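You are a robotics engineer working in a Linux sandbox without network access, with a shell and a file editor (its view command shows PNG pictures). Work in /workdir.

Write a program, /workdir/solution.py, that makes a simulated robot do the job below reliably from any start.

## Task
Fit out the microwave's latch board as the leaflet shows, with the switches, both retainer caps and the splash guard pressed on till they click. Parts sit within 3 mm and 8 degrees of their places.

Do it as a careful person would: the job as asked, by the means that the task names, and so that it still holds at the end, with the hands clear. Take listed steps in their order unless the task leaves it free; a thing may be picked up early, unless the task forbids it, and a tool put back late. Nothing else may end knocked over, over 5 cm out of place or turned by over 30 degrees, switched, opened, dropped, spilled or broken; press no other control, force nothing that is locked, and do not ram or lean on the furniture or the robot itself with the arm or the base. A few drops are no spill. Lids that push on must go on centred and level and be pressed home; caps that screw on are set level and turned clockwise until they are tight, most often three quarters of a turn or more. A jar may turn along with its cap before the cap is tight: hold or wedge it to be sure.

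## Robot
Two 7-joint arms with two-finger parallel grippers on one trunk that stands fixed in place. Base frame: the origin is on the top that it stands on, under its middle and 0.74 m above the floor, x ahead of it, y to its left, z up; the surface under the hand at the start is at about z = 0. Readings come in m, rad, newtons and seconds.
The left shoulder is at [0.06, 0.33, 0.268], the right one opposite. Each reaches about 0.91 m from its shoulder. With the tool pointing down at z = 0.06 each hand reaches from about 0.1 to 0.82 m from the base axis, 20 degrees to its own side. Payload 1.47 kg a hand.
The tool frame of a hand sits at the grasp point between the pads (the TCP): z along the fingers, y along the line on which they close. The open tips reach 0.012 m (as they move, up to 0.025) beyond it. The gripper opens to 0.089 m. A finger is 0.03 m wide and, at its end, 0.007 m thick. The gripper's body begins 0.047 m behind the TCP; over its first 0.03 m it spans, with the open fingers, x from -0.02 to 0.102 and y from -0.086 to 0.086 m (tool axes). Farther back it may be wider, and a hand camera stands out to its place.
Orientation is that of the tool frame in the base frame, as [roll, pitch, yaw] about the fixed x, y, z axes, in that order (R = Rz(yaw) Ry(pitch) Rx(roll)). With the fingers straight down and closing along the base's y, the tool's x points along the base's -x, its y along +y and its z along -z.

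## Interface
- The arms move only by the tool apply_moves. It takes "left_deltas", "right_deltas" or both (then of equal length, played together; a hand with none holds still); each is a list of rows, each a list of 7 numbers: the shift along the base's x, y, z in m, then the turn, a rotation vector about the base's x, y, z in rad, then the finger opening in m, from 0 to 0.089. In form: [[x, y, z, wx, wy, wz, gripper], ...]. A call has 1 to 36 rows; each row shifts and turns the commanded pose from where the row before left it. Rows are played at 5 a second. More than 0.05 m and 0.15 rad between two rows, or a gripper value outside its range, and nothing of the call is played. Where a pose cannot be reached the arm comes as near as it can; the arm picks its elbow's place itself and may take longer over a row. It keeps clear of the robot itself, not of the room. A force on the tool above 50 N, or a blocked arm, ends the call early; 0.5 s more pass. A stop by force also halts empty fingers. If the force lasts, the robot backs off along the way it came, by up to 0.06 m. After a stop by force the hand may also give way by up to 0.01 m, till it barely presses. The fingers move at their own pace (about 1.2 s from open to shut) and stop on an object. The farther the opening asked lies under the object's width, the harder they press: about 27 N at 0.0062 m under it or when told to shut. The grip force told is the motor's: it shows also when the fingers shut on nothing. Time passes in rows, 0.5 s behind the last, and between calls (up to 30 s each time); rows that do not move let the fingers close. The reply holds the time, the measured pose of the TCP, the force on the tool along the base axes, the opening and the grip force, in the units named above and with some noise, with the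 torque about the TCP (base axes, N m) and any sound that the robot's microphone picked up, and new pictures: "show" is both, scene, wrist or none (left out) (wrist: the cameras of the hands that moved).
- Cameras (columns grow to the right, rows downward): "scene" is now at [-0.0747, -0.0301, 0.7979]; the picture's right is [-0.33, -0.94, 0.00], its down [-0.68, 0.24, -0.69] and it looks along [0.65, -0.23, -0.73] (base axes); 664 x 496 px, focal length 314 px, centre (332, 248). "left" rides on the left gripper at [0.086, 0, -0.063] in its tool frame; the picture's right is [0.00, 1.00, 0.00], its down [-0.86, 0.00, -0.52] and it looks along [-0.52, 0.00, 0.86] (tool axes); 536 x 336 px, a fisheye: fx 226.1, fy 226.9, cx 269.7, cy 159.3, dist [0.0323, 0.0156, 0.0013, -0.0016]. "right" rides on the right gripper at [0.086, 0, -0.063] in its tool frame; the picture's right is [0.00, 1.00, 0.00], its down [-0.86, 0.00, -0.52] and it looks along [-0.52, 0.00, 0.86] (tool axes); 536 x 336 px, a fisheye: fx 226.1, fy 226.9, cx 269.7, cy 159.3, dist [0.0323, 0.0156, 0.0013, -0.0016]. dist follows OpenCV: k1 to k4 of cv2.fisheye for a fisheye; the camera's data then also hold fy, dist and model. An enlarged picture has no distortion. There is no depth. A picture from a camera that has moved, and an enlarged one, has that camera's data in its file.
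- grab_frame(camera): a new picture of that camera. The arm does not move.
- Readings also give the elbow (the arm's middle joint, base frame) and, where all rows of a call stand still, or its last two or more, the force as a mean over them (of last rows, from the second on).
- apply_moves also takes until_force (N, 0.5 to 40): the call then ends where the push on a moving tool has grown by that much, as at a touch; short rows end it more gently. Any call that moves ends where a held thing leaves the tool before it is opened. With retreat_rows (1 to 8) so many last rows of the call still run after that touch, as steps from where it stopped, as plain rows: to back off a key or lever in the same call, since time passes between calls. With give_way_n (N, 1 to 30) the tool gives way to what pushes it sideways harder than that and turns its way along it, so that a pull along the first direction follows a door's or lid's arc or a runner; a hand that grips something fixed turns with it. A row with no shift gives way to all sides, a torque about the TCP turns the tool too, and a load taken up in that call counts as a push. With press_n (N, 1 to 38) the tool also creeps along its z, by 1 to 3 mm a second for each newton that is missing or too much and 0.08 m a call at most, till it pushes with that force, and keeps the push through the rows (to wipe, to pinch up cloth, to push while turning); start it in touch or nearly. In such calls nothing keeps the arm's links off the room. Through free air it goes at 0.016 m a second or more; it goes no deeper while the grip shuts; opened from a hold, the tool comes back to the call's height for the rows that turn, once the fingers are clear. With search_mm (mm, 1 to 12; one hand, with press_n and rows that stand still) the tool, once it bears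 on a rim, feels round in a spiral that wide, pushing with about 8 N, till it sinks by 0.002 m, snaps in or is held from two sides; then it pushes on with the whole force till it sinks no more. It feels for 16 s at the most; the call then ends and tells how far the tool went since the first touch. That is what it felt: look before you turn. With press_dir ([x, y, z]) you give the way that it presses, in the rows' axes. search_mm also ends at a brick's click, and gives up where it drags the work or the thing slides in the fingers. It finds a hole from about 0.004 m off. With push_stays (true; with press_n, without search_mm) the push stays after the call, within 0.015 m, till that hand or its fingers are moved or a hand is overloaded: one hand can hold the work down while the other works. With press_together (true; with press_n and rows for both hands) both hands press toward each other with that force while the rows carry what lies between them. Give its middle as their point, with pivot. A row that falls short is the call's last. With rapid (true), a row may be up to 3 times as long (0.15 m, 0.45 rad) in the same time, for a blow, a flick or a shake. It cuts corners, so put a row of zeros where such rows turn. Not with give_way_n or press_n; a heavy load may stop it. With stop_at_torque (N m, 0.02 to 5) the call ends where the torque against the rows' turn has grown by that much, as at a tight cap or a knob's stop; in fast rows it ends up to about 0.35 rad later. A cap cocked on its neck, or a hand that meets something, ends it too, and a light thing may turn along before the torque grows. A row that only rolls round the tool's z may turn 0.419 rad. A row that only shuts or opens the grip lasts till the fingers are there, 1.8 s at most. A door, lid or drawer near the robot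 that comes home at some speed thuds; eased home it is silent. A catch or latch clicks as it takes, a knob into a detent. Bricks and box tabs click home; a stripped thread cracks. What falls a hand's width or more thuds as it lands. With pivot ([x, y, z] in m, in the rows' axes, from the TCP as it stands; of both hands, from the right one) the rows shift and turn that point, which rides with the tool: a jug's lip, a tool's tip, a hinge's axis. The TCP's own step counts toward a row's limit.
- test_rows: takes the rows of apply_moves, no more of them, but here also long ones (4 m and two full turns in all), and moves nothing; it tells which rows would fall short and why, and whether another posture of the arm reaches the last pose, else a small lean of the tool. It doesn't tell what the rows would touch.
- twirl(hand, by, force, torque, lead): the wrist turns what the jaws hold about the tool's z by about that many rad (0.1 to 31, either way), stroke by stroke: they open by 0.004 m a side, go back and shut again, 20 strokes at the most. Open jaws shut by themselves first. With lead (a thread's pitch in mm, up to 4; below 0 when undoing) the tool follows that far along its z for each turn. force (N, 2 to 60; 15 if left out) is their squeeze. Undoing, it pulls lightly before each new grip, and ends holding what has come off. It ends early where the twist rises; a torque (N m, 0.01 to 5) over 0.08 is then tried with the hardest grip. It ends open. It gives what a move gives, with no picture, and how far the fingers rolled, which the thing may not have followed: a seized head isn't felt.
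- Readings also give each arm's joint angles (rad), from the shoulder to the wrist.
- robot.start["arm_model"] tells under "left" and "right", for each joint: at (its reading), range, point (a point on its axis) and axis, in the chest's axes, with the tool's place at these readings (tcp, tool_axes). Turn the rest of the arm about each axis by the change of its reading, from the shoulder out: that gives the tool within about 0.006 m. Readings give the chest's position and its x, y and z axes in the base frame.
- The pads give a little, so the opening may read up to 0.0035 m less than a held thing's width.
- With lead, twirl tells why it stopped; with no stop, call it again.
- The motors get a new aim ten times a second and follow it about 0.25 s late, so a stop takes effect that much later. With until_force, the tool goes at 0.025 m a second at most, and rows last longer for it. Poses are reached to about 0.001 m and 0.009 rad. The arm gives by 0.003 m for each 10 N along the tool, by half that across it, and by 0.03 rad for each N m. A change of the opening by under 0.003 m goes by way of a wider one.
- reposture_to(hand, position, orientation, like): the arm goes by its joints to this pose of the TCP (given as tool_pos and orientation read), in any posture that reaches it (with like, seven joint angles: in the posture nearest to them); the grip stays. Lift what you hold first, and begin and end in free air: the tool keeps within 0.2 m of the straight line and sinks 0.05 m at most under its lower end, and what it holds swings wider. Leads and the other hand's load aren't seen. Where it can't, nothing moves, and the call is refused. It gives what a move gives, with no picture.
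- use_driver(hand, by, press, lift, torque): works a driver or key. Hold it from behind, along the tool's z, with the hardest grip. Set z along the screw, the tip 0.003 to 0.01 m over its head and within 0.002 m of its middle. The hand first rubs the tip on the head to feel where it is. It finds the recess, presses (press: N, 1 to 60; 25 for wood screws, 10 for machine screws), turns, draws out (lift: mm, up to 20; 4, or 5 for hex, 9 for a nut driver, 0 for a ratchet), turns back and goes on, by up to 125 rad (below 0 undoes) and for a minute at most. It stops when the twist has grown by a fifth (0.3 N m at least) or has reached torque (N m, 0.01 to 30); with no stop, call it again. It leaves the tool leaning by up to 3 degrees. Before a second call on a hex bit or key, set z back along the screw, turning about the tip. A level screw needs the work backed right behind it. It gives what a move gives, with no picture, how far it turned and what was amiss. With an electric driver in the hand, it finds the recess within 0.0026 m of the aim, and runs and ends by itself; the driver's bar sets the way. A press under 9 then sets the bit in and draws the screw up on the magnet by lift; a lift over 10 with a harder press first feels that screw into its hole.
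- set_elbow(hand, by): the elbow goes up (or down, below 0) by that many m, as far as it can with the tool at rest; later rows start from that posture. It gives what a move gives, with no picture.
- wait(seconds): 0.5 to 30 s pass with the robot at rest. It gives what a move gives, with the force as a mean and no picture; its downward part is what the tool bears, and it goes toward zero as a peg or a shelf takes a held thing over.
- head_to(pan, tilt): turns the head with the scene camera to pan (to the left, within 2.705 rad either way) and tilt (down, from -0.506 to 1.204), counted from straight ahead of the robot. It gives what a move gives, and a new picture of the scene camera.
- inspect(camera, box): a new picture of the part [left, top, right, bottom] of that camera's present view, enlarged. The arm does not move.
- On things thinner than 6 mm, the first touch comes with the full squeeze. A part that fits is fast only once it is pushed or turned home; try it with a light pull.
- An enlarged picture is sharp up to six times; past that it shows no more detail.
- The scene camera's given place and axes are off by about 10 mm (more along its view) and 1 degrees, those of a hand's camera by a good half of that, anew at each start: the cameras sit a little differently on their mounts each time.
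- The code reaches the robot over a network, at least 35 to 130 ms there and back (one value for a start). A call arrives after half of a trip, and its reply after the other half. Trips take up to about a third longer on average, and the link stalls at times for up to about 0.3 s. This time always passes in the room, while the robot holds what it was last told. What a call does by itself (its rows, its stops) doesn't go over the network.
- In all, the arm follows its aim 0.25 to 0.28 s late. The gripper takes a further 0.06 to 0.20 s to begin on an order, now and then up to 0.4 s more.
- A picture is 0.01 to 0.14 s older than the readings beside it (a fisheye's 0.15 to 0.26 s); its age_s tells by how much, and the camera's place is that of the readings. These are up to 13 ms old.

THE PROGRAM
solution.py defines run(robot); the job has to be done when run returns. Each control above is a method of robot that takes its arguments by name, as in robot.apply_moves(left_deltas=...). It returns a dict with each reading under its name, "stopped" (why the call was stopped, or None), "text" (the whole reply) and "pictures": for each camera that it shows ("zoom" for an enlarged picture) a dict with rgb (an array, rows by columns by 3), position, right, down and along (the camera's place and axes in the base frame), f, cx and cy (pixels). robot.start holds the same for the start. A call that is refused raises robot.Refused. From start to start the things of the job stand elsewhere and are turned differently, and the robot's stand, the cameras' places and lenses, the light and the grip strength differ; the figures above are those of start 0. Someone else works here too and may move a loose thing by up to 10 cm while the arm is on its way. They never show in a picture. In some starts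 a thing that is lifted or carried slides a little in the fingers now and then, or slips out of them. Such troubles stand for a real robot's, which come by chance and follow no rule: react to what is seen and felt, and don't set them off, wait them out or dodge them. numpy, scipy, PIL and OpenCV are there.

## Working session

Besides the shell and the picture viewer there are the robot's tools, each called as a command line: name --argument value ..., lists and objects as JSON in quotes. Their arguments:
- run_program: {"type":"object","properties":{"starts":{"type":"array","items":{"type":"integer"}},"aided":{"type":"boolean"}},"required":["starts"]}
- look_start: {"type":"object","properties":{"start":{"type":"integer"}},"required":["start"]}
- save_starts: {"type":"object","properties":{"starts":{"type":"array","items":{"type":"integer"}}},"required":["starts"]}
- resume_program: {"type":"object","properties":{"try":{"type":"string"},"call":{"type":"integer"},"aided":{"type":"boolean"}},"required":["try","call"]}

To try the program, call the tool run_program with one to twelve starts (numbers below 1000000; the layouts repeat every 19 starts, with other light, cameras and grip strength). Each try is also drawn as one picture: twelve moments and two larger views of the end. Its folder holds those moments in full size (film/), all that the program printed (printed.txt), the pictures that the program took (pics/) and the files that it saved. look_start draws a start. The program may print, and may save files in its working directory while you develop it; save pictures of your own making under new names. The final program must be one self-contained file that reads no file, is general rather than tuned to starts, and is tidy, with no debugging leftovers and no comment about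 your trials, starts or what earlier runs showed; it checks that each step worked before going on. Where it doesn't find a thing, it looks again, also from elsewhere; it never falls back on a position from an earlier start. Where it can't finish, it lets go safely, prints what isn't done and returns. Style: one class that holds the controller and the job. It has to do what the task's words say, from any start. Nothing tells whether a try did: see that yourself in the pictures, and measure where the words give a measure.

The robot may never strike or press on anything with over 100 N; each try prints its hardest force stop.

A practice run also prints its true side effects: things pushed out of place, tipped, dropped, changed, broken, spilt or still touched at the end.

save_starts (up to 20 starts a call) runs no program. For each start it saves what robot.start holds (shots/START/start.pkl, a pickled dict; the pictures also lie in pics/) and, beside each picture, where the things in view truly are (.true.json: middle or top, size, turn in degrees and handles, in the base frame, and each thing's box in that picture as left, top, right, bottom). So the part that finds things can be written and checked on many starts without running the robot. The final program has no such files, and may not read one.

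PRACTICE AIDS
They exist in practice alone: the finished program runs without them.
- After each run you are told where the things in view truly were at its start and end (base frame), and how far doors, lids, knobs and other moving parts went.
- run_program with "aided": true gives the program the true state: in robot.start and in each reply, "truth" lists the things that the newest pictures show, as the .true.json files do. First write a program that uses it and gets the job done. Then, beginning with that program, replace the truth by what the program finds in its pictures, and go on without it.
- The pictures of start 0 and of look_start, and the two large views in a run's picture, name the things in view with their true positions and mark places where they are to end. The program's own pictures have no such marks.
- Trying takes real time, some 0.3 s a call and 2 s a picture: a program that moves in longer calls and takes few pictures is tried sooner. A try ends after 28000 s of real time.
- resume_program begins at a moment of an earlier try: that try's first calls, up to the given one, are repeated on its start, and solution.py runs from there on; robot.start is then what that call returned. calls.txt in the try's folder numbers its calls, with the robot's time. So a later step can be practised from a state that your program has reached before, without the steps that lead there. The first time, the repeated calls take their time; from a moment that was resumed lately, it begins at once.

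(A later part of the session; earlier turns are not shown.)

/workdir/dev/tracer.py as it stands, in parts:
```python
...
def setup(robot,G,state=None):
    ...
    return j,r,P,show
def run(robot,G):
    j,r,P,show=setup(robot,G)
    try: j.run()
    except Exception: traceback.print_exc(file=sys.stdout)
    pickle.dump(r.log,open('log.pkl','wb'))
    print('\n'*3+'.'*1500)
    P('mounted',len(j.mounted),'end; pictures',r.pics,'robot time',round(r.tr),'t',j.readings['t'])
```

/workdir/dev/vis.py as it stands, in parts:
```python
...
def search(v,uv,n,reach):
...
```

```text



............................................................................................................................................................................................................................................................................................................................................................................................................................................................................................................................................................................................................................................................................................................................................................................................................................................................................................................................................................................................................................................................................................................................................................................................................................................................................................................................................................................................................................................................................................................................................................
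[397  989s] mounted 8 end; pictures 97 robot time 882 t 711.9

start 6: the program ran to its end; ended at 639 s after 370 calls; force stops 0; side effects: none; picture: runs/018_start6/film.png
truly, at the start (base frame, m): yellow switch lever middle [0.558, -0.247, 0.017], turned -13.0 degrees; green switch lever middle [0.345, 0.187, 0.005], turned 126.0 degrees; black door switch middle [0.61, -0.298, 0.005], turned -131.0 degrees; red door switch middle [0.543, -0.072, 0.017], turned -142.0 degrees; blue door switch middle [0.569, 0.002, 0.013], turned 159.0 degrees; black retainer cap middle [0.587, 0.088, 0.006], turned 94.0 degrees; black retainer cap middle [0.456, 0.171, 0.006], turned 93.0 degrees; splash guard middle [0.595, -0.127, 0.014], turned 94.0 degrees; latch board middle [0.402, -0.11, 0.03], turned 90.0 degrees; latch leaflet middle [0.223, -0.148, 0.133], turned 91.0 degrees; latch job board middle [0.45, -0.11, 0.006], turned 90.0 degrees
truly, at the end (base frame, m): yellow switch lever middle [0.412, -0.162, 0.035], turned 92.0 degrees; green switch lever middle [0.412, -0.077, 0.035], turned 90.0 degrees; black door switch middle [0.388, -0.175, 0.035], turned 90.0 degrees; red door switch middle [0.388, -0.109, 0.035], turned 90.0 degrees; blue door switch middle [0.388, -0.043, 0.035], turned 90.0 degrees; black retainer cap middle [0.416, -0.077, 0.046], turned -44.0 degrees; black retainer cap middle [0.416, -0.15, 0.046], turned -133.0 degrees; splash guard middle [0.384, -0.11, 0.044], turned 90.0 degrees; blue work t-shirt middle [0.339, 0.821, 0.016]; latch leaflet middle [0.223, -0.148, 0.133], turned 91.0 degrees
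.63 clicks 1
[335  827s] ===== guard
[338  833s] survey grey[190,-19]/6305
[347  852s]   search guard 3 [193.3 -16.4 -30.2  -0.    0.    4. ] merit 0.78 lead 0.06
[347  852s] mplan guard right w=6.6 open=16.6 pick [192.9 -16.5  12. ] lean 0 put [-17.6  -0.   42.2] lean 0 0.1s
[357  872s]   load guard w 5.8 held [ 0.3  0.4 42.3] seen-held [ 0.4 -0.4 -1.1 -1.4  0.   0.1] support 0.49
[358  873s] insert seat [ 384.1 -110.9   73.5  180.    -1.4   89.7]
      #359 apply r n=15 d=[ -0.2  -0.1 -28. ] g=0.0 {'until_force': 3} -> p=[ 384.4 -111.3   82.6] F=[ 0.5  0.7 -0.7] w=5.8/26.6  ht hand): the force on the tool changed by as much as was 
      #360 apply r n=3 d=[0. 0. 0.] g=0.0 {'press_n': 18, 'search_mm': 3} -> p=[ 383.6 -110.4   71.7] F=[ 0.3 -0.8 -0.4] w=5.8/26.4 snap t hand): it sank and bears again, or is held from two side
[369  896s] in place guard 2 [-0.6  0.2  0.4 -0.2 -1.8  0.2] support 0.69 clicks 1
Not done: []



.......................................................................................................................................................................................................................................................................................................................................................................................................................................................................................................................................................................................................................................................................................................................................................................................................................................................................................................................................................................................................................................................................................................................................................................................................................................................................................................................................................................................................................................................................................................................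.....................................
[370  898s] mounted 8 end; pictures 92 robot time 785 t 638.9

start 7: the program ran to its end; ended at 760 s after 394 calls; force stops 0; side effects: none; picture: runs/018_start7/film.png
truly, at the start (base frame, m): yellow switch lever middle [0.571, 0.1, 0.005], turned -57.0 degrees; green switch lever middle [0.507, 0.299, 0.011], turned -103.0 degrees; black door switch middle [0.363, -0.257, 0.005], turned 148.0 degrees; red door switch middle [0.462, 0.038, 0.017], turned -122.0 degrees; blue door switch middle [0.368, 0.332, 0.005], turned -12.0 degrees; black retainer cap middle [0.56, 0.153, 0.006], turned -99.0 degrees; black retainer cap middle [0.541, 0.198, 0.006], turned -55.0 degrees; splash guard middle [0.531, -0.187, 0.014], turned -98.0 degrees; latch board middle [0.352, 0.04, 0.03], turned 90.0 degrees; latch job board middle [0.4, 0.04, 0.006], turned 90.0 degrees; latch leaflet middle [0.168, 0.004, 0.133], turned 91.0 degrees
truly, at the end (base frame, m): yellow switch lever middle [0.361, -0.012, 0.035], turned 89.0 degrees; green switch lever middle [0.361, 0.073, 0.035], turned 90.0 degrees; black door switch middle [0.338, -0.026, 0.035], turned 90.0 degrees; red door switch middle [0.338, 0.04, 0.035], turned 90.0 degrees; blue door switch middle [0.337, 0.106, 0.035], turned 90.0 degrees; black retainer cap middle [0.365, 0.0, 0.046], turned 5.0 degrees; black retainer cap middle [0.365, 0.073, 0.046], turned -162.0 degrees; splash guard middle [0.334, 0.04, 0.044], turned 90.0 degrees
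.6  0.7  0.2] w=0.1/18.0  t hand): the force on the tool changed by as much as was a
      #358 apply l n=8 d=[0. 0. 0.] g=0.0 {'press_n': 25} -> p=[367.8  72.5  75.7] F=[-6.8  7.3 26.9] w=0.1/17.8 snap 
[359  987s] ===== guard
[362 1004s] survey grey[179,-227]/5038
[372 1027s]   search guard 3 [ 179.2 -226.4  -30.2    0.    -0.   172. ] merit 0.77 lead 0.04
[372 1027s] mplan guard right w=6.6 open=16.6 pick [ 179.6 -226.5   12. ] lean 0 put [-17.6  -0.   42.2] lean 0 0.2s
[382 1053s]   load guard w 6.0 held [ 0.2  0.4 42.1] seen-held [ 0.2 -0.1  0.2 -0.6 -0.  -0.4] support 0.54
[383 1055s] insert seat [334.   39.5  71.9 180.   -0.6  90.3]
      #384 apply r n=14 d=[  0.    0.  -27.8] g=0.0 {'until_force': 3} -> p=[333.6  39.7  72. ] F=[-2.   1.2 -1.3] w=6.0/23.1 snap ht hand): the force on the tool changed by as much as was 
[393 1072s] in place guard 2 [-0.4 -0.1  0.9  0.2 -1.2  0.2] support 0.68 clicks 1
Not done: []



.......................................................................................................................................................................................................................................................................................................................................................................................................................................................................................................................................................................................................................................................................................................................................................................................................................................................................................................................................................................................................................................................................................................................................................................................................................................................................................................................................................................................................................................................................................................................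.....................................
[394 1074s] mounted 8 end; pictures 90 robot time 975 t 760.3

start 8: the program ran to its end; ended at 1770 s after 1183 calls; force stops 0; side effects: none; picture: runs/018_start8/film.png
truly, at the start (base frame, m): yellow switch lever middle [0.506, -0.073, 0.017], turned -153.0 degrees; green switch lever middle [0.296, 0.348, 0.005], turned 97.0 degrees; black door switch middle [0.507, 0.015, 0.017], turned 79.0 degrees; red door switch middle [0.351, -0.285, 0.005], turned 149.0 degrees; blue door switch middle [0.52, 0.07, 0.005], turned -95.0 degrees; black retainer cap middle [0.558, 0.138, 0.006], turned 18.0 degrees; black retainer cap middle [0.451, 0.065, 0.018], turned -116.0 degrees; splash guard middle [0.562, 0.019, 0.014], turned 93.0 degrees; latch board middle [0.352, 0.04, 0.03], turned 90.0 degrees; latch job board middle [0.4, 0.04, 0.006], turned 90.0 degrees; latch leaflet middle [0.158, -0.005, 0.133], turned 90.0 degrees
truly, at the end (base frame, m): yellow switch lever middle [0.361, -0.011, 0.035], turned 93.0 degrees; green switch lever middle [0.361, 0.073, 0.035], turned 90.0 degrees; black door switch middle [0.337, -0.025, 0.035], turned 90.0 degrees; red door switch middle [0.338, 0.041, 0.035], turned 90.0 degrees; blue door switch middle [0.338, 0.107, 0.035], turned 90.0 degrees; black retainer cap middle [0.366, 0.001, 0.057], turned -139.0 degrees; black retainer cap middle [0.365, 0.0, 0.046], turned -102.0 degrees; splash guard middle [0.452, 0.3, 0.014], turned -5.0 degrees
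ad 0.01
[1021 2023s]   search cap 3 [ 42.1 270.7 -43.3 -72.5  -0.   18. ] merit -0.17 lead 0.00
cap: it is nowhere to be seen
[1031 2044s] survey grey[104,262]/4719 black?[16,272]/134 black?[157,246]/70
[1040 2061s]   search cap 3 [  28.3  276.2  -40.6 -131.    -0.   163.9] merit -0.22 lead 0.01
[1049 2081s]   search cap 3 [180.  264.2 -52.  -91.4  -0.  153.1] merit -0.37 lead 0.01
[1098 2178s]   search cap 3 [ 47.2 277.9 -21.5 -96.9   0.   -2.3] merit 0.23 lead 0.02
cap: it is nowhere to be seen
[1108 2197s] survey grey[103,262]/4732 black?[17,269]/177 black?[157,246]/70
[1117 2215s]   search cap 3 [ 31.1 262.3 -41.8 -81.4   0.  -10.5] merit -0.11 lead 0.00
[1126 2231s]   search cap 3 [177.5 253.7 -42.8 -69.4   0.   -0.3] merit -0.13 lead 0.01
[1175 2308s]   search cap 3 [  28.6  273.   -35.2 -140.1    0.   -18.9] merit -0.15 lead 0.00
cap: it is nowhere to be seen
Stopped: too many tries
Not done: ['cap', 'guard']



...........................................................................................................................................................................................................................................................................................................................................................................................................................................................................................................................................................................................................................................................................................................................................................................................................................................................................................................................................................................................................................................................................................................................................................................................................................................................................................................................................................................................................................................................................................................................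.................................
[1183 2320s] mounted 6 end; pictures 357 robot time 2107 t 1769.8

start 9: the program ran to its end; ended at 636 s after 380 calls; force stops 0; side effects: none; picture: runs/018_start9/film.png
truly, at the start (base frame, m): yellow switch lever middle [0.54, -0.307, 0.017], turned -96.0 degrees; green switch lever middle [0.583, -0.115, 0.012], turned -178.0 degrees; black door switch middle [0.547, -0.248, 0.017], turned 154.0 degrees; red door switch middle [0.535, -0.385, 0.005], turned 71.0 degrees; blue door switch middle [0.35, 0.133, 0.01], turned -124.0 degrees; black retainer cap middle [0.448, 0.099, 0.018], turned 46.0 degrees; black retainer cap middle [0.61, 0.15, 0.006], turned -34.0 degrees; splash guard middle [0.515, -0.11, 0.026], turned 90.0 degrees; latch leaflet middle [0.221, -0.256, 0.133], turned 92.0 degrees; latch board middle [0.402, -0.11, 0.03], turned 90.0 degrees; latch job board middle [0.45, -0.11, 0.006], turned 90.0 degrees
truly, at the end (base frame, m): yellow switch lever middle [0.412, -0.162, 0.035], turned 91.0 degrees; green switch lever middle [0.412, -0.077, 0.035], turned 90.0 degrees; black door switch middle [0.388, -0.176, 0.035], turned 90.0 degrees; red door switch middle [0.388, -0.11, 0.035], turned 90.0 degrees; blue door switch middle [0.388, -0.044, 0.035], turned 91.0 degrees; black retainer cap middle [0.416, -0.15, 0.046], turned 164.0 degrees; black retainer cap middle [0.416, -0.077, 0.046], turned -75.0 degrees; splash guard middle [0.384, -0.11, 0.044], turned 90.0 degrees; latch leaflet middle [0.221, -0.256, 0.133], turned 92.0 degrees; blue work t-shirt middle [0.339, 0.821, 0.016]
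': 3} -> p=[415.9 -77.1  55.3] F=[ 1.3 -1.   0.7] w=14.9/20.4 snap  hand): it sank and bears again, or is held from two sides
[346  854s] in place cap 2 [-0.  -0.3  0.8 -0.3  0.4 -0. ] support 0.66 clicks 1
[346  854s] ===== guard
[349  861s] survey grey[112,9]/6022
[358  884s]   search guard 3 [113.5   0.  -18.2   0.    0.   -0.1] merit 0.79 lead 0.06
[358  884s] mplan guard right w=6.6 open=16.6 pick [113.1   0.   24. ] lean 0 put [-17.6   0.   42.2] lean 0 0.2s
[368  906s]   load guard w 6.1 held [-0.1  0.4 42.4] seen-held [ 0.1 -0.1  0.4 -0.1  0.  -0.3] support 0.56
[369  907s] insert seat [ 383.8 -110.1   71.9  180.    -0.1   90.2]
      #370 apply r n=14 d=[  0.4   0.  -27.8] g=0.0 {'until_force': 3} -> p=[ 384.  -110.    72.2] F=[ 0.   1.6 -0.7] w=6.1/26.9 snap ht hand): the force on the tool changed by as much as was 
[379  939s] in place guard 2 [-0.5  0.1  0.5 -0.1  0.1  0.2] support 0.71 clicks 1
Not done: []



.......................................................................................................................................................................................................................................................................................................................................................................................................................................................................................................................................................................................................................................................................................................................................................................................................................................................................................................................................................................................................................................................................................................................................................................................................................................................................................................................................................................................................................................................................................................................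.....................................
[380  941s] mounted 8 end; pictures 94 robot time 838 t 635.6
```

```bash
cd /workdir && python - <<'E'
p='dev/tracer.py'; s=open(p).read()
s=s.replace("    print('\\n'*3+'.'*1500)\n","")
s=s.replace("""def run(robot,G):
    j,r,P,show=setup(robot,G)
    try: j.run()""","""def run(robot,G,state=None,go=None):
    out=sys.stdout; sys.stdout=open('trace.txt','w')
    j,r,P,show=setup(robot,G,state)
    try: go(j) if go else j.run()""")
s=s.replace("    P('mounted',len(j.mounted)","    sys.stdout.close(); sys.stdout=out\n    P('mounted',len(j.mounted)")
open(p,'w').write(s)
E
cat > dev/sum.py <<'E'
import sys,glob,re,os
for run in sorted((r for a in sys.argv[1:] for r in glob.glob(f'/workdir/runs/{a}*')),key=lambda r:(r.split('_')[0],int(r.split('start')[-1]))):
    f=run+'/trace.txt' if os.path.exists(run+'/trace.txt') else run+'/printed.txt'
    print('#####',run.split('/')[-1]); n=0
    for l in open(f):
        l=l.rstrip(); keep=False
        if l.startswith('...') or not l: continue
        if l.startswith('      #'):
            keep='pop' in l or ('search_mm' in l and 'snap' not in l and "'press_n': 8" not in l) or 'left the' in l or 'held thing' in l
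            l=re.sub(r' d=\[.*?\] g=\S+','',l)
        elif l.startswith('['):
            keep=any(k in l for k in('tplan','PRESS'))
            m=re.search(r'load .*seen-held \[(.*?)\] support (\S+)',l) or re.search(r'in place .*?\[(.*?)\] support (\S+)',l)
            if m:
                v=list(map(float,m.group(1).split())); keep=max(map(abs,v[:3]))>1.7 or max(map(abs,v[3:]))>3 or float(m.group(2))<.45
            m=re.search(r'miss (\S+)',l)
            if m: keep=float(m.group(1))>.35
            m=re.search(r'search (\w+) (\d).*merit (\S+)',l)
            if m: keep=int(m.group(2))!=3 or .5<float(m.group(3))<.66
        else: keep=l!='Not done: []'
        if keep:
            n+=1
            if n<int(os.environ.get('N',22)): print(re.sub(r' +',' ',l)[:170])
E
python dev/sum.py 018
```

```text
##### 018_start0
[145 356s] tplan yellow right w=14.1 open=24.1 pick [ 110.6 -228.1 9.3] lean 9 put [ 116.5 -158. 12.3] lean 10 1.6s
[250 619s] tplan cap left w=14.8 open=24.8 pick [197.8 157.1 -1.8] lean 60 put [ 87.2 -149. 11.4] lean 8 3.9s
[286 701s] tplan cap right w=14.8 open=24.8 pick [ 107.8 -159.6 10.3] lean 1 put [ 90.1 -161.4 11.5] lean 60 1.3s
[390 934s] load guard w 6.2 held [-0.2 0.4 41.8] seen-held [-0.6 0.2 5.2 1. -0. 0.1] support 0.53
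guard: it has slid in the fingers
##### 018_start1
[129 308s] search cap 6 [146.8 247.8 -46.3 -29.3 -0. 98.5] merit -0.07 lead 0.00
[225 550s] search cap 6 [101.3 83.9 13.3 -61.4 0. -71.8] merit 0.18 lead 0.00
[328 780s] tplan guard NONE 14.5s
guard: there is no way to grip it
[340 833s] tplan guard NONE 16.3s
guard: there is no way to grip it
[352 889s] tplan guard NONE 19.4s
guard: there is no way to grip it
[364 945s] tplan guard NONE 17.1s
guard: there is no way to grip it
[376 1006s] tplan guard NONE 14.4s
guard: there is no way to grip it
[388 1051s] tplan guard NONE 12.5s
guard: there is no way to grip it
[400 1091s] tplan guard NONE 11.2s
guard: there is no way to grip it
[412 1128s] tplan guard NONE 9.6s
guard: there is no way to grip it
[424 1164s] tplan guard NONE 8.7s
guard: there is no way to grip it
[436 1197s] tplan guard NONE 8.2s
##### 018_start2
[ 98 249s] in place red 2 [-0.5 -0.2 0.8 0.1 3.8 -0.2] support 0.67 clicks 1
[113 283s] tplan blue right w=17.9 open=28.0 pick [-96.8 169.9 -2.2] lean 0 put [ 110. -122.6 9.8] lean 0 1.6s
 #290 apply r n=3 {'press_n': 18, 'search_mm': 3} -> p=[ 415.8 -176.7 55.1] F=[-0.2 0. 0.8] w=14.3/18.2 t hand): it sank and bears again, or is held from two side
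 #291 apply r n=3 {'press_n': 22, 'search_mm': 3} -> p=[ 416.3 -177.4 56.1] F=[-1.8 0. 3. ] w=14.3/18.7 t hand): it sank and bears again, or is held from two side
[301 768s] in place cap 2 [ 0.7 -0.5 1.9 -0.4 -0.4 0. ] support 0.70 clicks 0
[301 768s] PRESS HOME cap
##### 018_start3
[119 279s] tplan blue NONE 2.2s
[119 281s] tplan green left w=14.1 open=24.1 pick [-48.2 319.2 -2.6] lean 0 put [ 31.5 152.7 9.4] lean 0 1.7s
[154 373s] tplan blue NONE 1.6s
[154 374s] tplan green left w=14.1 open=24.1 pick [ 31.3 152.5 9.5] lean 0 put [ 31.5 152.7 9.4] lean 0 1.1s
[189 473s] tplan blue NONE 1.8s
[189 473s] tplan green left w=14.1 open=24.1 pick [ 31.9 152. 9.5] lean 0 put [ 31.5 152.7 9.4] lean 0 0.9s
[224 561s] tplan blue NONE 1.6s
[224 562s] tplan green left w=14.1 open=24.1 pick [ 32.5 152.1 9.5] lean 0 put [ 31.5 152.7 9.4] lean 0 1.1s
[259 636s] tplan blue NONE 1.6s
[259 638s] tplan green left w=14.1 open=24.1 pick [ 31.1 153. 9.5] lean 0 put [ 31.5 152.7 9.4] lean 0 1.7s
[294 708s] tplan blue NONE 1.6s
[294 709s] tplan green left w=14.1 open=24.1 pick [ 31.6 152.7 9.5] lean 0 put [ 31.5 152.7 9.4] lean 0 0.9s
[329 777s] tplan blue NONE 0.9s
[329 777s] tplan green left w=14.1 open=24.1 pick [ 31.5 153. 9.5] lean 0 put [ 31.5 152.7 9.4] lean 0 0.7s
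[364 853s] tplan blue NONE 1.5s
[364 854s] tplan green left w=14.1 open=24.1 pick [ 31.8 152.5 9.5] lean 0 put [ 31.5 152.7 9.4] lean 0 1.0s
[399 932s] tplan blue NONE 1.7s
[399 933s] tplan green left w=14.1 open=24.1 pick [ 31.8 152.5 9.5] lean 0 put [ 31.5 152.7 9.4] lean 0 1.0s
[434 1021s] tplan blue NONE 1.6s
[434 1022s] tplan green left w=14.1 open=24.1 pick [ 32.3 152.3 9.5] lean 0 put [ 31.5 152.7 9.4] lean 0 1.0s
Stopped: too many tries
##### 018_start4
[ 27 93s] mount 3 [ -1.3 -0.9 -10.7 -0.1 -0.3 -0.2] zoom 0.9999 miss 0.37 board [351.9 140.2 29.9 -0. -0. -0.1]
[ 51 147s] load black w 9.8 held [-2.1 -1. 28.7] seen-held [-0.5 -0.1 3.3 -2.1 0. 1.1] support 0.29
black: it has slid in the fingers
black: it is not between the fingers
[115 288s] tplan black left w=17.9 open=28.0 pick [-13.5 -61.4 27.7] lean 1 put [ 74.2 154.6 9.6] lean 5 1.5s
cap: it is not between the fingers
guard: it is not between the fingers
[437 1033s] tplan guard left w=50.0 open=60.0 pick [156.8 -0.1 11.5] lean 26 put [106.3 88.3 26.8] lean 21 11.6s
##### 018_start5
[ 52 158s] load black w 18.3 held [-1.6 -1. 27. ] seen-held [ 0. 0.9 -1.9 3.2 0.1 0. ] support 0.76
[257 660s] tplan cap left w=14.8 open=24.8 pick [ 34. 257.5 -1.8] lean 60 put [ 46.9 149.1 11.4] lean 8 3.8s
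[311 774s] tplan cap right w=14.8 open=24.8 pick [ 18.3 158.8 10.1] lean 9 put [99.2 3.5 11.5] lean 61 1.7s
[384 961s] load guard w 6.1 held [ 0.1 0.4 41.6] seen-held [-0.1 -0.3 -3.8 -1. 0. -0. ] support 0.60
##### 018_start6
[147 388s] tplan blue right w=17.9 open=28.0 pick [179.9 110.7 1.4] lean 10 put [ 96. -55.1 11.9] lean 14 1.8s
[218 567s] load yellow w 13.6 held [-0.5 0. 29.3] seen-held [ 0.2 -0.2 1.2 -1.1 0.3 -3.7] support 0.62
##### 018_start7
yellow: it is not between the fingers
 #253 apply l n=3 {'press_n': 18, 'search_mm': 3} -> p=[365.7 -0.4 55.2] F=[-0.3 0.4 1.2] w=14.9/16.8 hand): it sank and bears again, or is held from two sides
 #254 apply l n=3 {'press_n': 22, 'search_mm': 3} -> p=[365.4 -0.7 55.2] F=[-0.1 0.6 0.8] w=14.9/16.3 hand): it sank and bears again, or is held from two sides
[276 731s] tplan cap left w=14.8 open=24.8 pick [182.3 170.7 -1.8] lean 60 put [114.6 79.3 11.4] lean 8 3.1s
[303 800s] tplan cap right w=14.8 open=24.8 pick [92. 88.6 10.7] lean 60 put [110.8 95.1 11.1] lean 6 1.1s
 #343 apply l n=3 {'press_n': 18, 'search_mm': 3} -> p=[365.8 71.5 55.3] F=[-1. -0.1 0.7] w=14.3/14.9 hand): it sank and bears again, or is held from two sides
 #344 apply l n=3 {'press_n': 22, 'search_mm': 3} -> p=[366. 70.5 55.6] F=[-6.9 7.3 10.3] w=14.3/15.0
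[354 970s] PRESS HOME cap
##### 018_start8
[147 372s] tplan blue NONE 1.6s
[147 375s] tplan guard left w=27.2 open=37.2 pick [210.2 -20.7 1.3] lean 0 put [101. 260.5 1.3] lean 0 2.1s
[190 479s] tplan blue left w=36.8 open=41.7 pick [176.6 29.1 -3.3] lean 0 put [105.7 114.8 8.7] lean 0 0.3s
 #331 apply l n=3 {'press_n': 18, 'search_mm': 3} -> p=[365.6 1. 55.4] F=[-0.5 0.3 2.5] w=14.7/15.0 hand): it sank and bears again, or is held from two sides
 #332 apply l n=3 {'press_n': 22, 'search_mm': 3} -> p=[364.7 2.6 55.1] F=[ 5.2 -5.9 5.2] w=14.7/14.7
[342 836s] in place cap 2 [-1.7 -0.1 2.1 -1.1 9.5 -0. ] support 0.56 clicks 0
cap: it does not sit in its place
[376 916s] in place cap 2 [-2.2 -0.1 -1.1 -1.4 11.3 -0.1] support 0.45 clicks 1
cap: it is nowhere to be seen
cap: it is nowhere to be seen
cap: it is nowhere to be seen
cap: it is nowhere to be seen
cap: it is nowhere to be seen
cap: it is nowhere to be seen
cap: it is nowhere to be seen
cap: it is nowhere to be seen
cap: it is nowhere to be seen
cap: it is nowhere to be seen
Stopped: too many tries
Not done: ['cap', 'guard']
##### 018_start9
red: it is not between the fingers
[107 257s] load red w 17.7 held [-2. -1. 27.8] seen-held [ 0.1 1.6 2. 1.4 -0. 0.3] support 0.63
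[140 331s] tplan blue left w=17.9 open=28.0 pick [-47.7 249.6 -2.1] lean 6 put [ 32.1 -160.1 9.9] lean 4 2.9s
[185 458s] load blue w 18.5 held [-2. -1. 28.2] seen-held [ 0. 1.9 2.6 1.4 -0. -0.6] support 0.62
 #299 apply r n=3 {'press_n': 18, 'search_mm': 3} -> p=[ 416. -150.5 55.2] F=[-0.1 0.2 0.5] w=14.4/20.2 t hand): it sank and bears again, or is held from two side
 #300 apply r n=3 {'press_n': 22, 'search_mm': 3} -> p=[ 415.7 -151.9 55.3] F=[-3. -2.4 13.5] w=14.4/20.3
```

```bash
cd /workdir && ls && wc -l src/*.py && cat build.sh && cat src/a_geometry.py src/b_things.py
```

```text
build.sh
dev
devlib.py
job.py
mont.py
pics
runs
shots
solution.py
src
start0
tab.py
  234 src/a_geometry.py
  124 src/b_things.py
  235 src/c_vision.py
  245 src/d_parts.py
  138 src/e_grips.py
  303 src/m_motion.py
  117 src/n_find.py
  199 src/o_handle.py
  112 src/p_mount.py
 1707 total
#!/bin/bash
# build.sh [tail]  -> job.py (the real program) and solution.py (job.py plus an optional dev tail)
cd /workdir
cat src/[a-z]_*.py > job.py
if [ -n "$1" ]; then cat job.py dev/$1.py > solution.py; else cp job.py solution.py; fi
"""Fit out a microwave's latch board: three switches, two levers, two caps and the splash guard.

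The head camera finds the board, the leaflet stand and the loose parts. The hand cameras are
calibrated on the board and measure each part by fitting its shape to close-up pictures. A part
that lies badly is first laid down upright in a free place. Each part is then put on under force
control, pressed till it clicks, and looked at again in its place.

Lengths are metres, except in the shape tables, which are in millimetres. A pose is a 4x4 matrix.
"""
from functools import lru_cache
from itertools import product
from types import SimpleNamespace as Record

import cv2
import numpy as np
from scipy.spatial import ConvexHull
from scipy.spatial.transform import Rotation

MM = 0.001
DEG = np.pi / 180
EX, EY, EZ = np.eye(3)


# ---------------------------------------------------------------- poses

def unit(v):
    return v / (np.linalg.norm(v, axis=-1, keepdims=True) + 1e-12)


def pose(position=(0, 0, 0), turn=(0, 0, 0)):
    """A pose from a position and either a rotation vector or a rotation matrix."""
    turn = np.array(turn, float)
    result = np.eye(4)
    result[:3, :3] = cv2.Rodrigues(turn)[0] if turn.ndim == 1 else turn
    result[:3, 3] = position
    return result


def twist(six):
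    return pose(six[:3], six[3:6])


def inverse(a):
    return pose(-a[:3, :3].T @ a[:3, 3], a[:3, :3].T)


def apply(a, points):
    return points @ a[:3, :3].T + a[:3, 3]


def shifted(a, by):
    return pose(by) @ a


def turn_between(a, b):
    """The rotation vector, in base axes, that turns pose a into pose b."""
    return Rotation.from_matrix(b[:3, :3] @ a[:3, :3].T).as_rotvec()


def angle(u, v):
    return np.arccos(np.clip(unit(u) @ unit(v), -1, 1))


def swing(u, v):
    """The shortest rotation vector that takes direction u to direction v."""
    axis = np.cross(u, v)
    if np.linalg.norm(axis) < 1e-7:
        axis = np.cross(u, EY)
    return unit(axis) * angle(u, v)


def heading(yaw):
    return np.array([np.cos(yaw), np.sin(yaw), 0])


def wrap(a):
    return (a + np.pi) % (2 * np.pi) - np.pi


def tool_pose(position, yaw, lean=(0, 0, 0)):
    """The fingers point down, the camera stands out toward yaw, and then the whole hand leans."""
    return pose(position, lean) @ pose(turn=yaw * EZ) @ np.diag([1.0, -1, -1, 1])


def yaw_and_lean(tool):
    lean = swing(-EZ, tool[:3, 2])
    ahead = pose(turn=-lean)[:3, :3] @ tool[:3, 0]
    return np.arctan2(ahead[1], ahead[0]), lean


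# ---------------------------------------------------------------- shapes

def box(x0, x1, y0, y1, z0, z1, bevel=0.0, paint="body", kind="box"):
    return Record(kind=kind, lo=np.array([x0, y0, z0]) * MM, hi=np.array([x1, y1, z1]) * MM,
                  bevel=bevel * MM, paint=paint)


def cylinder(x, y, radius, z0, z1, bevel=0.0, paint="body", kind="cylinder"):
    return box(x - radius, x + radius, y - radius, y + radius, z0, z1, bevel, paint, kind)


def hole(x, y, radius, z0, z1):
    return cylinder(x, y, radius, z0, z1, kind="hole")


def solids(shape):
    return [s for s in shape if s.kind != "hole"]


def distance(shape, points):
    """The signed distance of points from a shape."""
    result = np.full(points.shape[:-1], np.inf)
    for s in solids(shape):
        centred = np.abs(points - (s.lo + s.hi) / 2)
        gap = centred - (s.hi - s.lo) / 2
        if s.kind == "cylinder":
            gap[..., 0] = np.hypot(centred[..., 0], centred[..., 1]) - (s.hi[0] - s.lo[0]) / 2
            gap[..., 1] = -1
        outside = np.sqrt((np.maximum(gap, 0) ** 2).sum(-1))
        result = np.minimum(result, outside + np.minimum(gap.max(-1), 0))
    return result


def hidden(shape, points, eye):
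    """Which of the points the shape hides from the eye."""
    ray = eye - points
    ray = np.where(np.abs(ray) < 1e-9, 1e-9, ray)
    result = np.zeros(len(points), bool)
    for s in solids(shape):
        a, b = (s.lo - points) / ray, (s.hi - points) / ray
        enter, leave = np.minimum(a, b).max(1), np.maximum(a, b).min(1)
        if s.kind == "cylinder":
            start, way = (points - (s.lo + s.hi) / 2)[:, :2], ray[:, :2]
            square, cross = (way ** 2).sum(1), (start * way).sum(1)
            excess = (start ** 2).sum(1) - ((s.hi[0] - s.lo[0]) / 2) ** 2
            root = np.sqrt(np.maximum(cross ** 2 - square * excess, 0))
            enter = np.maximum(enter, (-cross - root) / square)
            leave = np.minimum(leave, (-cross + root) / square)
        result |= (leave > np.maximum(enter, 0) + 1e-9) & (enter < 1)
    return result


def grid(lo, hi, step):
    spans = [np.linspace(a, b, int(np.ceil((b - a) / step - 1e-9)) + 1) for a, b in zip(lo, hi)]
    return np.stack(np.meshgrid(*spans, indexing="ij"), -1).reshape(-1, len(spans))


def skin(shape, step):
    """Points on the surfaces of a shape's solids, about step apart."""
    points = []
    for s in solids(shape):
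        if s.kind == "box":
            inner = grid(s.lo, s.hi, step)
            points.append(inner[(np.isclose(inner, s.lo) | np.isclose(inner, s.hi)).any(1)])
        else:
            radius = (s.hi[0] - s.lo[0]) / 2
            count = 4 * max(4, int(np.ceil(np.pi * radius / 2 / step)))
            ring = np.array([heading(a) for a in np.arange(count) * 2 * np.pi / count]) * radius
            for axial in grid(s.lo + [radius, radius, 0], s.hi - [radius, radius, 0], step):
                points += [axial + ring, axial[None]]
    return np.vstack(points)


def corners(shape):
    """The corners of a shape's convex hull."""
    points = skin(shape, 1.0)
    return points[ConvexHull(points).vertices]


def edge_points(shape, step):
    """Samples along a shape's edges: place, tangent, and the normals of the two faces that meet."""
    rows = []

    def add(place, tangent, first, second, bevel, is_hole):
        ones = np.ones((len(place), 1))
        rows.append(np.hstack([place, tangent * ones, first * ones, second * ones,
                               bevel * ones, is_hole * ones]))

    for s in shape:
        middle, half = (s.lo + s.hi) / 2, (s.hi - s.lo) / 2
        if s.kind == "box":
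            for along, u, v in product(range(3), (-1, 1), (-1, 1)):
                if half[along] > 0.75 * MM:
                    count = max(2, int(2 * half[along] / step))
                    tangent, first, second = np.roll(np.eye(3), -along, 0) * [[1], [u], [v]]
                    share = np.linspace(-1, 1, count + 2)[1:-1, None]
                    add(middle + half * (share * tangent + first + second),
                        tangent, first, second, s.bevel, False)
        else:
            count = max(12, int(2 * np.pi * half[0] / step))
            ring = np.array([heading(a) for a in np.arange(count) * 2 * np.pi / count])
            for end in (-EZ, EZ):
                add(middle + half * (ring + end), np.cross(EZ, ring), end,
                    -ring if s.kind == "hole" else ring, s.bevel, s.kind == "hole")
    rows = np.vstack(rows)
    place, first, second, is_hole = rows[:, :3], rows[:, 6:9], rows[:, 9:12], rows[:, 13] > 0
    thin = 0.1 * MM
    buried = ((distance(shape, place + thin * (first - second / 2)) < 0)
              | (distance(shape, place + thin * (second - first / 2)) < 0))
    at_surface = ((distance(shape, place - thin * first) < 0)
                  & (distance(shape, place + thin * first) > 0))
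    return rows[np.where(is_hole, at_surface, ~buried)]


def model(shape, step):
    return Record(shape=shape, step=step, edges=edge_points(shape, step), corners=corners(shape))


def visible_edges(thing, eye):
    """The edge samples of a model that show from the eye: places, tangents and outward normals."""
    rows = [thing.edges]
    for s in thing.shape:
        middle, half = (s.lo + s.hi) / 2, (s.hi - s.lo) / 2
        toward = (eye - middle) * [1, 1, 0]
        sine = half[0] / (np.linalg.norm(toward) + 1e-9)
        if s.kind == "cylinder" and half[2] > MM and sine < 1:
            toward = unit(toward)
            share = np.linspace(-1, 1, max(2, int(2 * half[2] / thing.step)) + 2)[1:-1, None]
            for side in (-1, 1):
                out = toward * sine + side * np.cross(EZ, toward) * np.sqrt(1 - sine ** 2)
                rest = np.r_[EZ, unit(out + 0.3 * toward), unit(out - 0.3 * toward), 0, 0]
                rows.append(np.hstack([middle + half * (out + share * EZ),
                                       np.tile(rest, (len(share), 1))]))
    rows = np.vstack(rows)
    facing = np.stack([(rows[:, k:k + 3] * (eye - rows[:, :3])).sum(1) > 0 for k in (6, 9)], 1)
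    keep = np.where(rows[:, 13] > 0, facing[:, 0], facing.any(1))
    place, tangent, first, second, bevel, is_hole = np.split(rows[keep], [3, 6, 9, 12, 13], 1)
    rim = ~facing[keep].all(1)
    both = first + second * (1 - is_hole)
    out = unit(np.cross(tangent, eye - place))
    out *= np.where((out * both).sum(1, keepdims=True) < 0, -1, 1)
    seen = ~hidden(thing.shape, place + 0.1 * MM * both, eye)
    place = place + bevel * (np.where(rim[:, None], out, both * 0.707) - both)
    return Record(place=place[seen], tangent=tangent[seen], out=out[seen], rim=rim[seen])


# ---------------------------------------------------------------- the things of the job

# The latch board's frame lies in the middle of its plate's top, with x toward the rail.
PLATE_HEIGHT = 0.030
STATIONS = (-66, 0, 66)
LEVER_POSTS = (-40, 33)
PLATE = [box(-40, 40, -95.9, 95.9, -4.25, 0), box(36.9, 40, -95.9, 95.9, 0, 6, 0.5)]
FIXTURE = [box(-49.6, 49.6, -114.7, 114.7, -18, -4.25)]
FIXTURE += [cylinder(x, y, 3.45, -4.25, -2.45) for x, y in product((-41, 41), (-106, 106))]
STUDS = [cylinder(14, y, 3, 0, 16.7) for y in LEVER_POSTS]
STUDS += [cylinder(-17.7, y, 2.6, 0, 11.5) for y in (-36, 36)]
STUDS += [s for y in STATIONS for s in (
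    cylinder(-10.3, y - 15.4, 1.3, 0, 7.5), cylinder(-19.9, y + 6.9, 1.3, 0, 7.5),
    box(-21, -9.2, y - 21.5, y - 18.7, 0, 4.2), box(21.3, 24.7, y - 4, y + 4, 0, 5.1))]
JOB_BOARD = [box(-62, 158, -225, 225, -30, -18)]
BOARD = model(PLATE + FIXTURE, 3 * MM)
STUD_POINTS = skin(STUDS, 2 * MM)

# The leaflet stand's frame lies in the middle of the sheet's lower edge, with x to the reader.
STAND_HALF_WIDTH, STAND_DEPTH, STAND_HEIGHT, STAND_LEAN = 0.21, 0.193, 0.265, 0.152

# A part's frame lies in its underside, with the axes of the board when the part is in its place.
SWITCH = [box(-7.95, 7.95, -13.95, 13.95, 0, 10.1), box(7.95, 10, 1.8, 5.8, 2.7, 7.4, 0.4, "white"),
          hole(4.8, -11.1, 1.86, 0, 10.1), hole(-4.8, 11.1, 1.86, 0, 10.1)]
SWITCH += [box(x - 0.3, x + 0.3, 13.95, 22.8, 2.7, 7.4, paint="brass") for x in (-4.5, 4.5)]
HUB = [cylinder(0, 0, 7.05, 0, 9.5, 0.5), hole(0, 0, 3.4, 0, 9.5)]
SHORT_LEVER = HUB + [box(-4, 4, -30.3, 0, 0, 8.5, 0.4), box(-14.9, -4, -29.2, -23, 0.1, 8.4, 0.6)]
LONG_LEVER = HUB + [box(-4, 4, -37, 37, 0, 8.5, 0.4)]
LONG_LEVER += [box(-14.8, -4, y, y + 6, 0.1, 8.4, 0.6) for y in (-36, 30)]
CAP = [cylinder(0, 0, 7.4, 0, 10.2, 0.5), cylinder(0, 0, 5.9, 10.2, 11.5, 0.3), hole(0, 0, 4.3, 0, 7)]
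GUARD = [box(-13.6, 13.6, -87.8, 87.8, 12.3, 15, 0.3), box(-13.6, -12, -87.8, 87.8, 0.3, 12.3, 0.3),
         box(-3.7, 2.9, -25, 25, 15, 26.8, 0.6)]
GUARD += [s for y in (-36, 36) for s in (cylinder(-0.55, y, 5.55, 0.2, 12.3, 0.3),
                                         hole(-0.55, y, 4.1, 0.2, 11))]


def stand_distance(points):
    """About how far points, given in the stand's frame, are from the leaflet stand."""
    x, y, z = np.moveaxis(points, -1, 0)
    along = np.clip((z * STAND_HEIGHT - x * STAND_LEAN) / (STAND_HEIGHT ** 2 + STAND_LEAN ** 2), 0, 1)
    gap = np.hypot(x + along * STAND_LEAN, z - along * STAND_HEIGHT)
    within = (x * STAND_HEIGHT + z * STAND_LEAN < 0) & (z < STAND_HEIGHT) & (x > -STAND_DEPTH)
    return np.hypot(np.where(within, 0, gap), np.maximum(np.abs(y) - STAND_HALF_WIDTH, 0))


# ---------------------------------------------------------------- the hand

OPEN = 0.089
CAMERA_MOUNT = pose([0.086, 0, -0.063],
                    Rotation.from_matrix([[0, -0.8557, -0.5175], [1, 0, 0], [0, -0.5175, 0.8557]]).as_matrix())


def tip_reach(opening):
    """How far the fingertips reach beyond the grasp point."""
    return np.interp(opening, [0.024, 0.04, 0.06, 0.075, OPEN], [0.0252, 0.024, 0.0213, 0.0175, 0.012])


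def finger_shape(inner, outer):
    """The room that the fingers sweep between two openings, in the tool's frame."""
    near, far = inner / 2 / MM, outer / 2 / MM
    tip, back = tip_reach(inner) / MM, tip_reach(outer) / MM
    shape = []
    for half_width, start, end, low, high in ((15.2, near, far + 6.6, back - 41, tip),
                                              (9, near + 3, far + 13.3, back - 41, tip - 8),
                                              (12, near + 3, far + 20, back - 58, tip - 40),
                                              (9, near, far + 36, back - 75, tip - 53),
                                              (9, near, far + 52, back - 95, tip - 63)):
        shape += [box(-half_width, half_width, start, end, low, high),
                  box(-half_width, half_width, -end, -start, low, high)]
    return shape


HAND_BODY = [box(-24, 24, -50, 50, -80, -37), box(-39, 39, -54, 54, -190, -70),
             box(70, 110, -20, 20, -103, -60), box(30, 80, -8, 8, -125, -80),
             box(-62, -30, -21, 21, -127, -74)]


@lru_cache
def hand_skin(opening_mm):
    """Points on the hand, with the room that its fingers take up to that opening."""
    return skin(HAND_BODY + finger_shape(0, opening_mm * MM), 0.03)


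# ---------------------------------------------------------------- the arm

def arm_frames(arm, joints):
    """Each joint's point and axis, and the tool's pose, at these joint angles."""
    frame, points, axes = arm.chest, [], []
    for point, axis, turned in zip(arm.points, arm.axes, joints - arm.zero):
        points.append(apply(frame, point))
        axes.append(frame[:3, :3] @ axis)
        turn = cv2.Rodrigues(axis * turned)[0]
        frame = frame @ pose(point - turn @ point, turn)
    return np.array(points), np.array(axes), frame @ arm.tool


def solve_arm(arm, joints, goal, first_free=0):
    """The nearest joint angles that put the tool at the goal, or None. Rows move the arm that way."""
    joints = np.array(joints, float)
    for _ in range(16):
        points, axes, tool = arm_frames(arm, joints)
        error = np.r_[goal[:3, 3] - tool[:3, 3], 0.3 * turn_between(tool, goal)]
        if np.abs(error).max() < MM:
            free = ((joints > arm.limits[:, 0] + 0.06) & (joints < arm.limits[:, 1] - 0.06)).all()
            return joints if free and np.linalg.norm(points[5] - points[0]) < 0.63 else None
        slopes = np.vstack([np.cross(axes, tool[:3, 3] - points).T, 0.3 * axes.T])[:, first_free:]
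        change = slopes.T @ np.linalg.solve(slopes @ slopes.T + 2e-5 * np.eye(6), error)
        joints[first_free:] += change * min(1, 0.45 / np.abs(change).max())
    return None


def arm_balls(arm, joints):
    """The centres and radii of balls that cover the arm, with the housings beside its joints."""
    points, axes, tool = arm_frames(arm, joints)
    shoulder, elbow, wrist = points[0], points[3], points[5]
    housing = -0.075 * arm.side * axes[1]
    centres = [*np.linspace(shoulder, points[2], 8)[1:],
               *(np.linspace(shoulder, points[2], 8)[:4] + housing),
               *(elbow + k * axes[3] for k in (-0.055, 0.055)),
               *np.linspace(wrist + axes[4] * ((elbow - wrist) @ axes[4]), wrist, 8),
               *(wrist + k * axes[5] for k in (-0.04, 0.04)), tool[:3, 3] - 0.24 * tool[:3, 2]]
    return np.array(centres), np.array([0.06] * 13 + [0.055] * 8 + [0.048] * 3)
```

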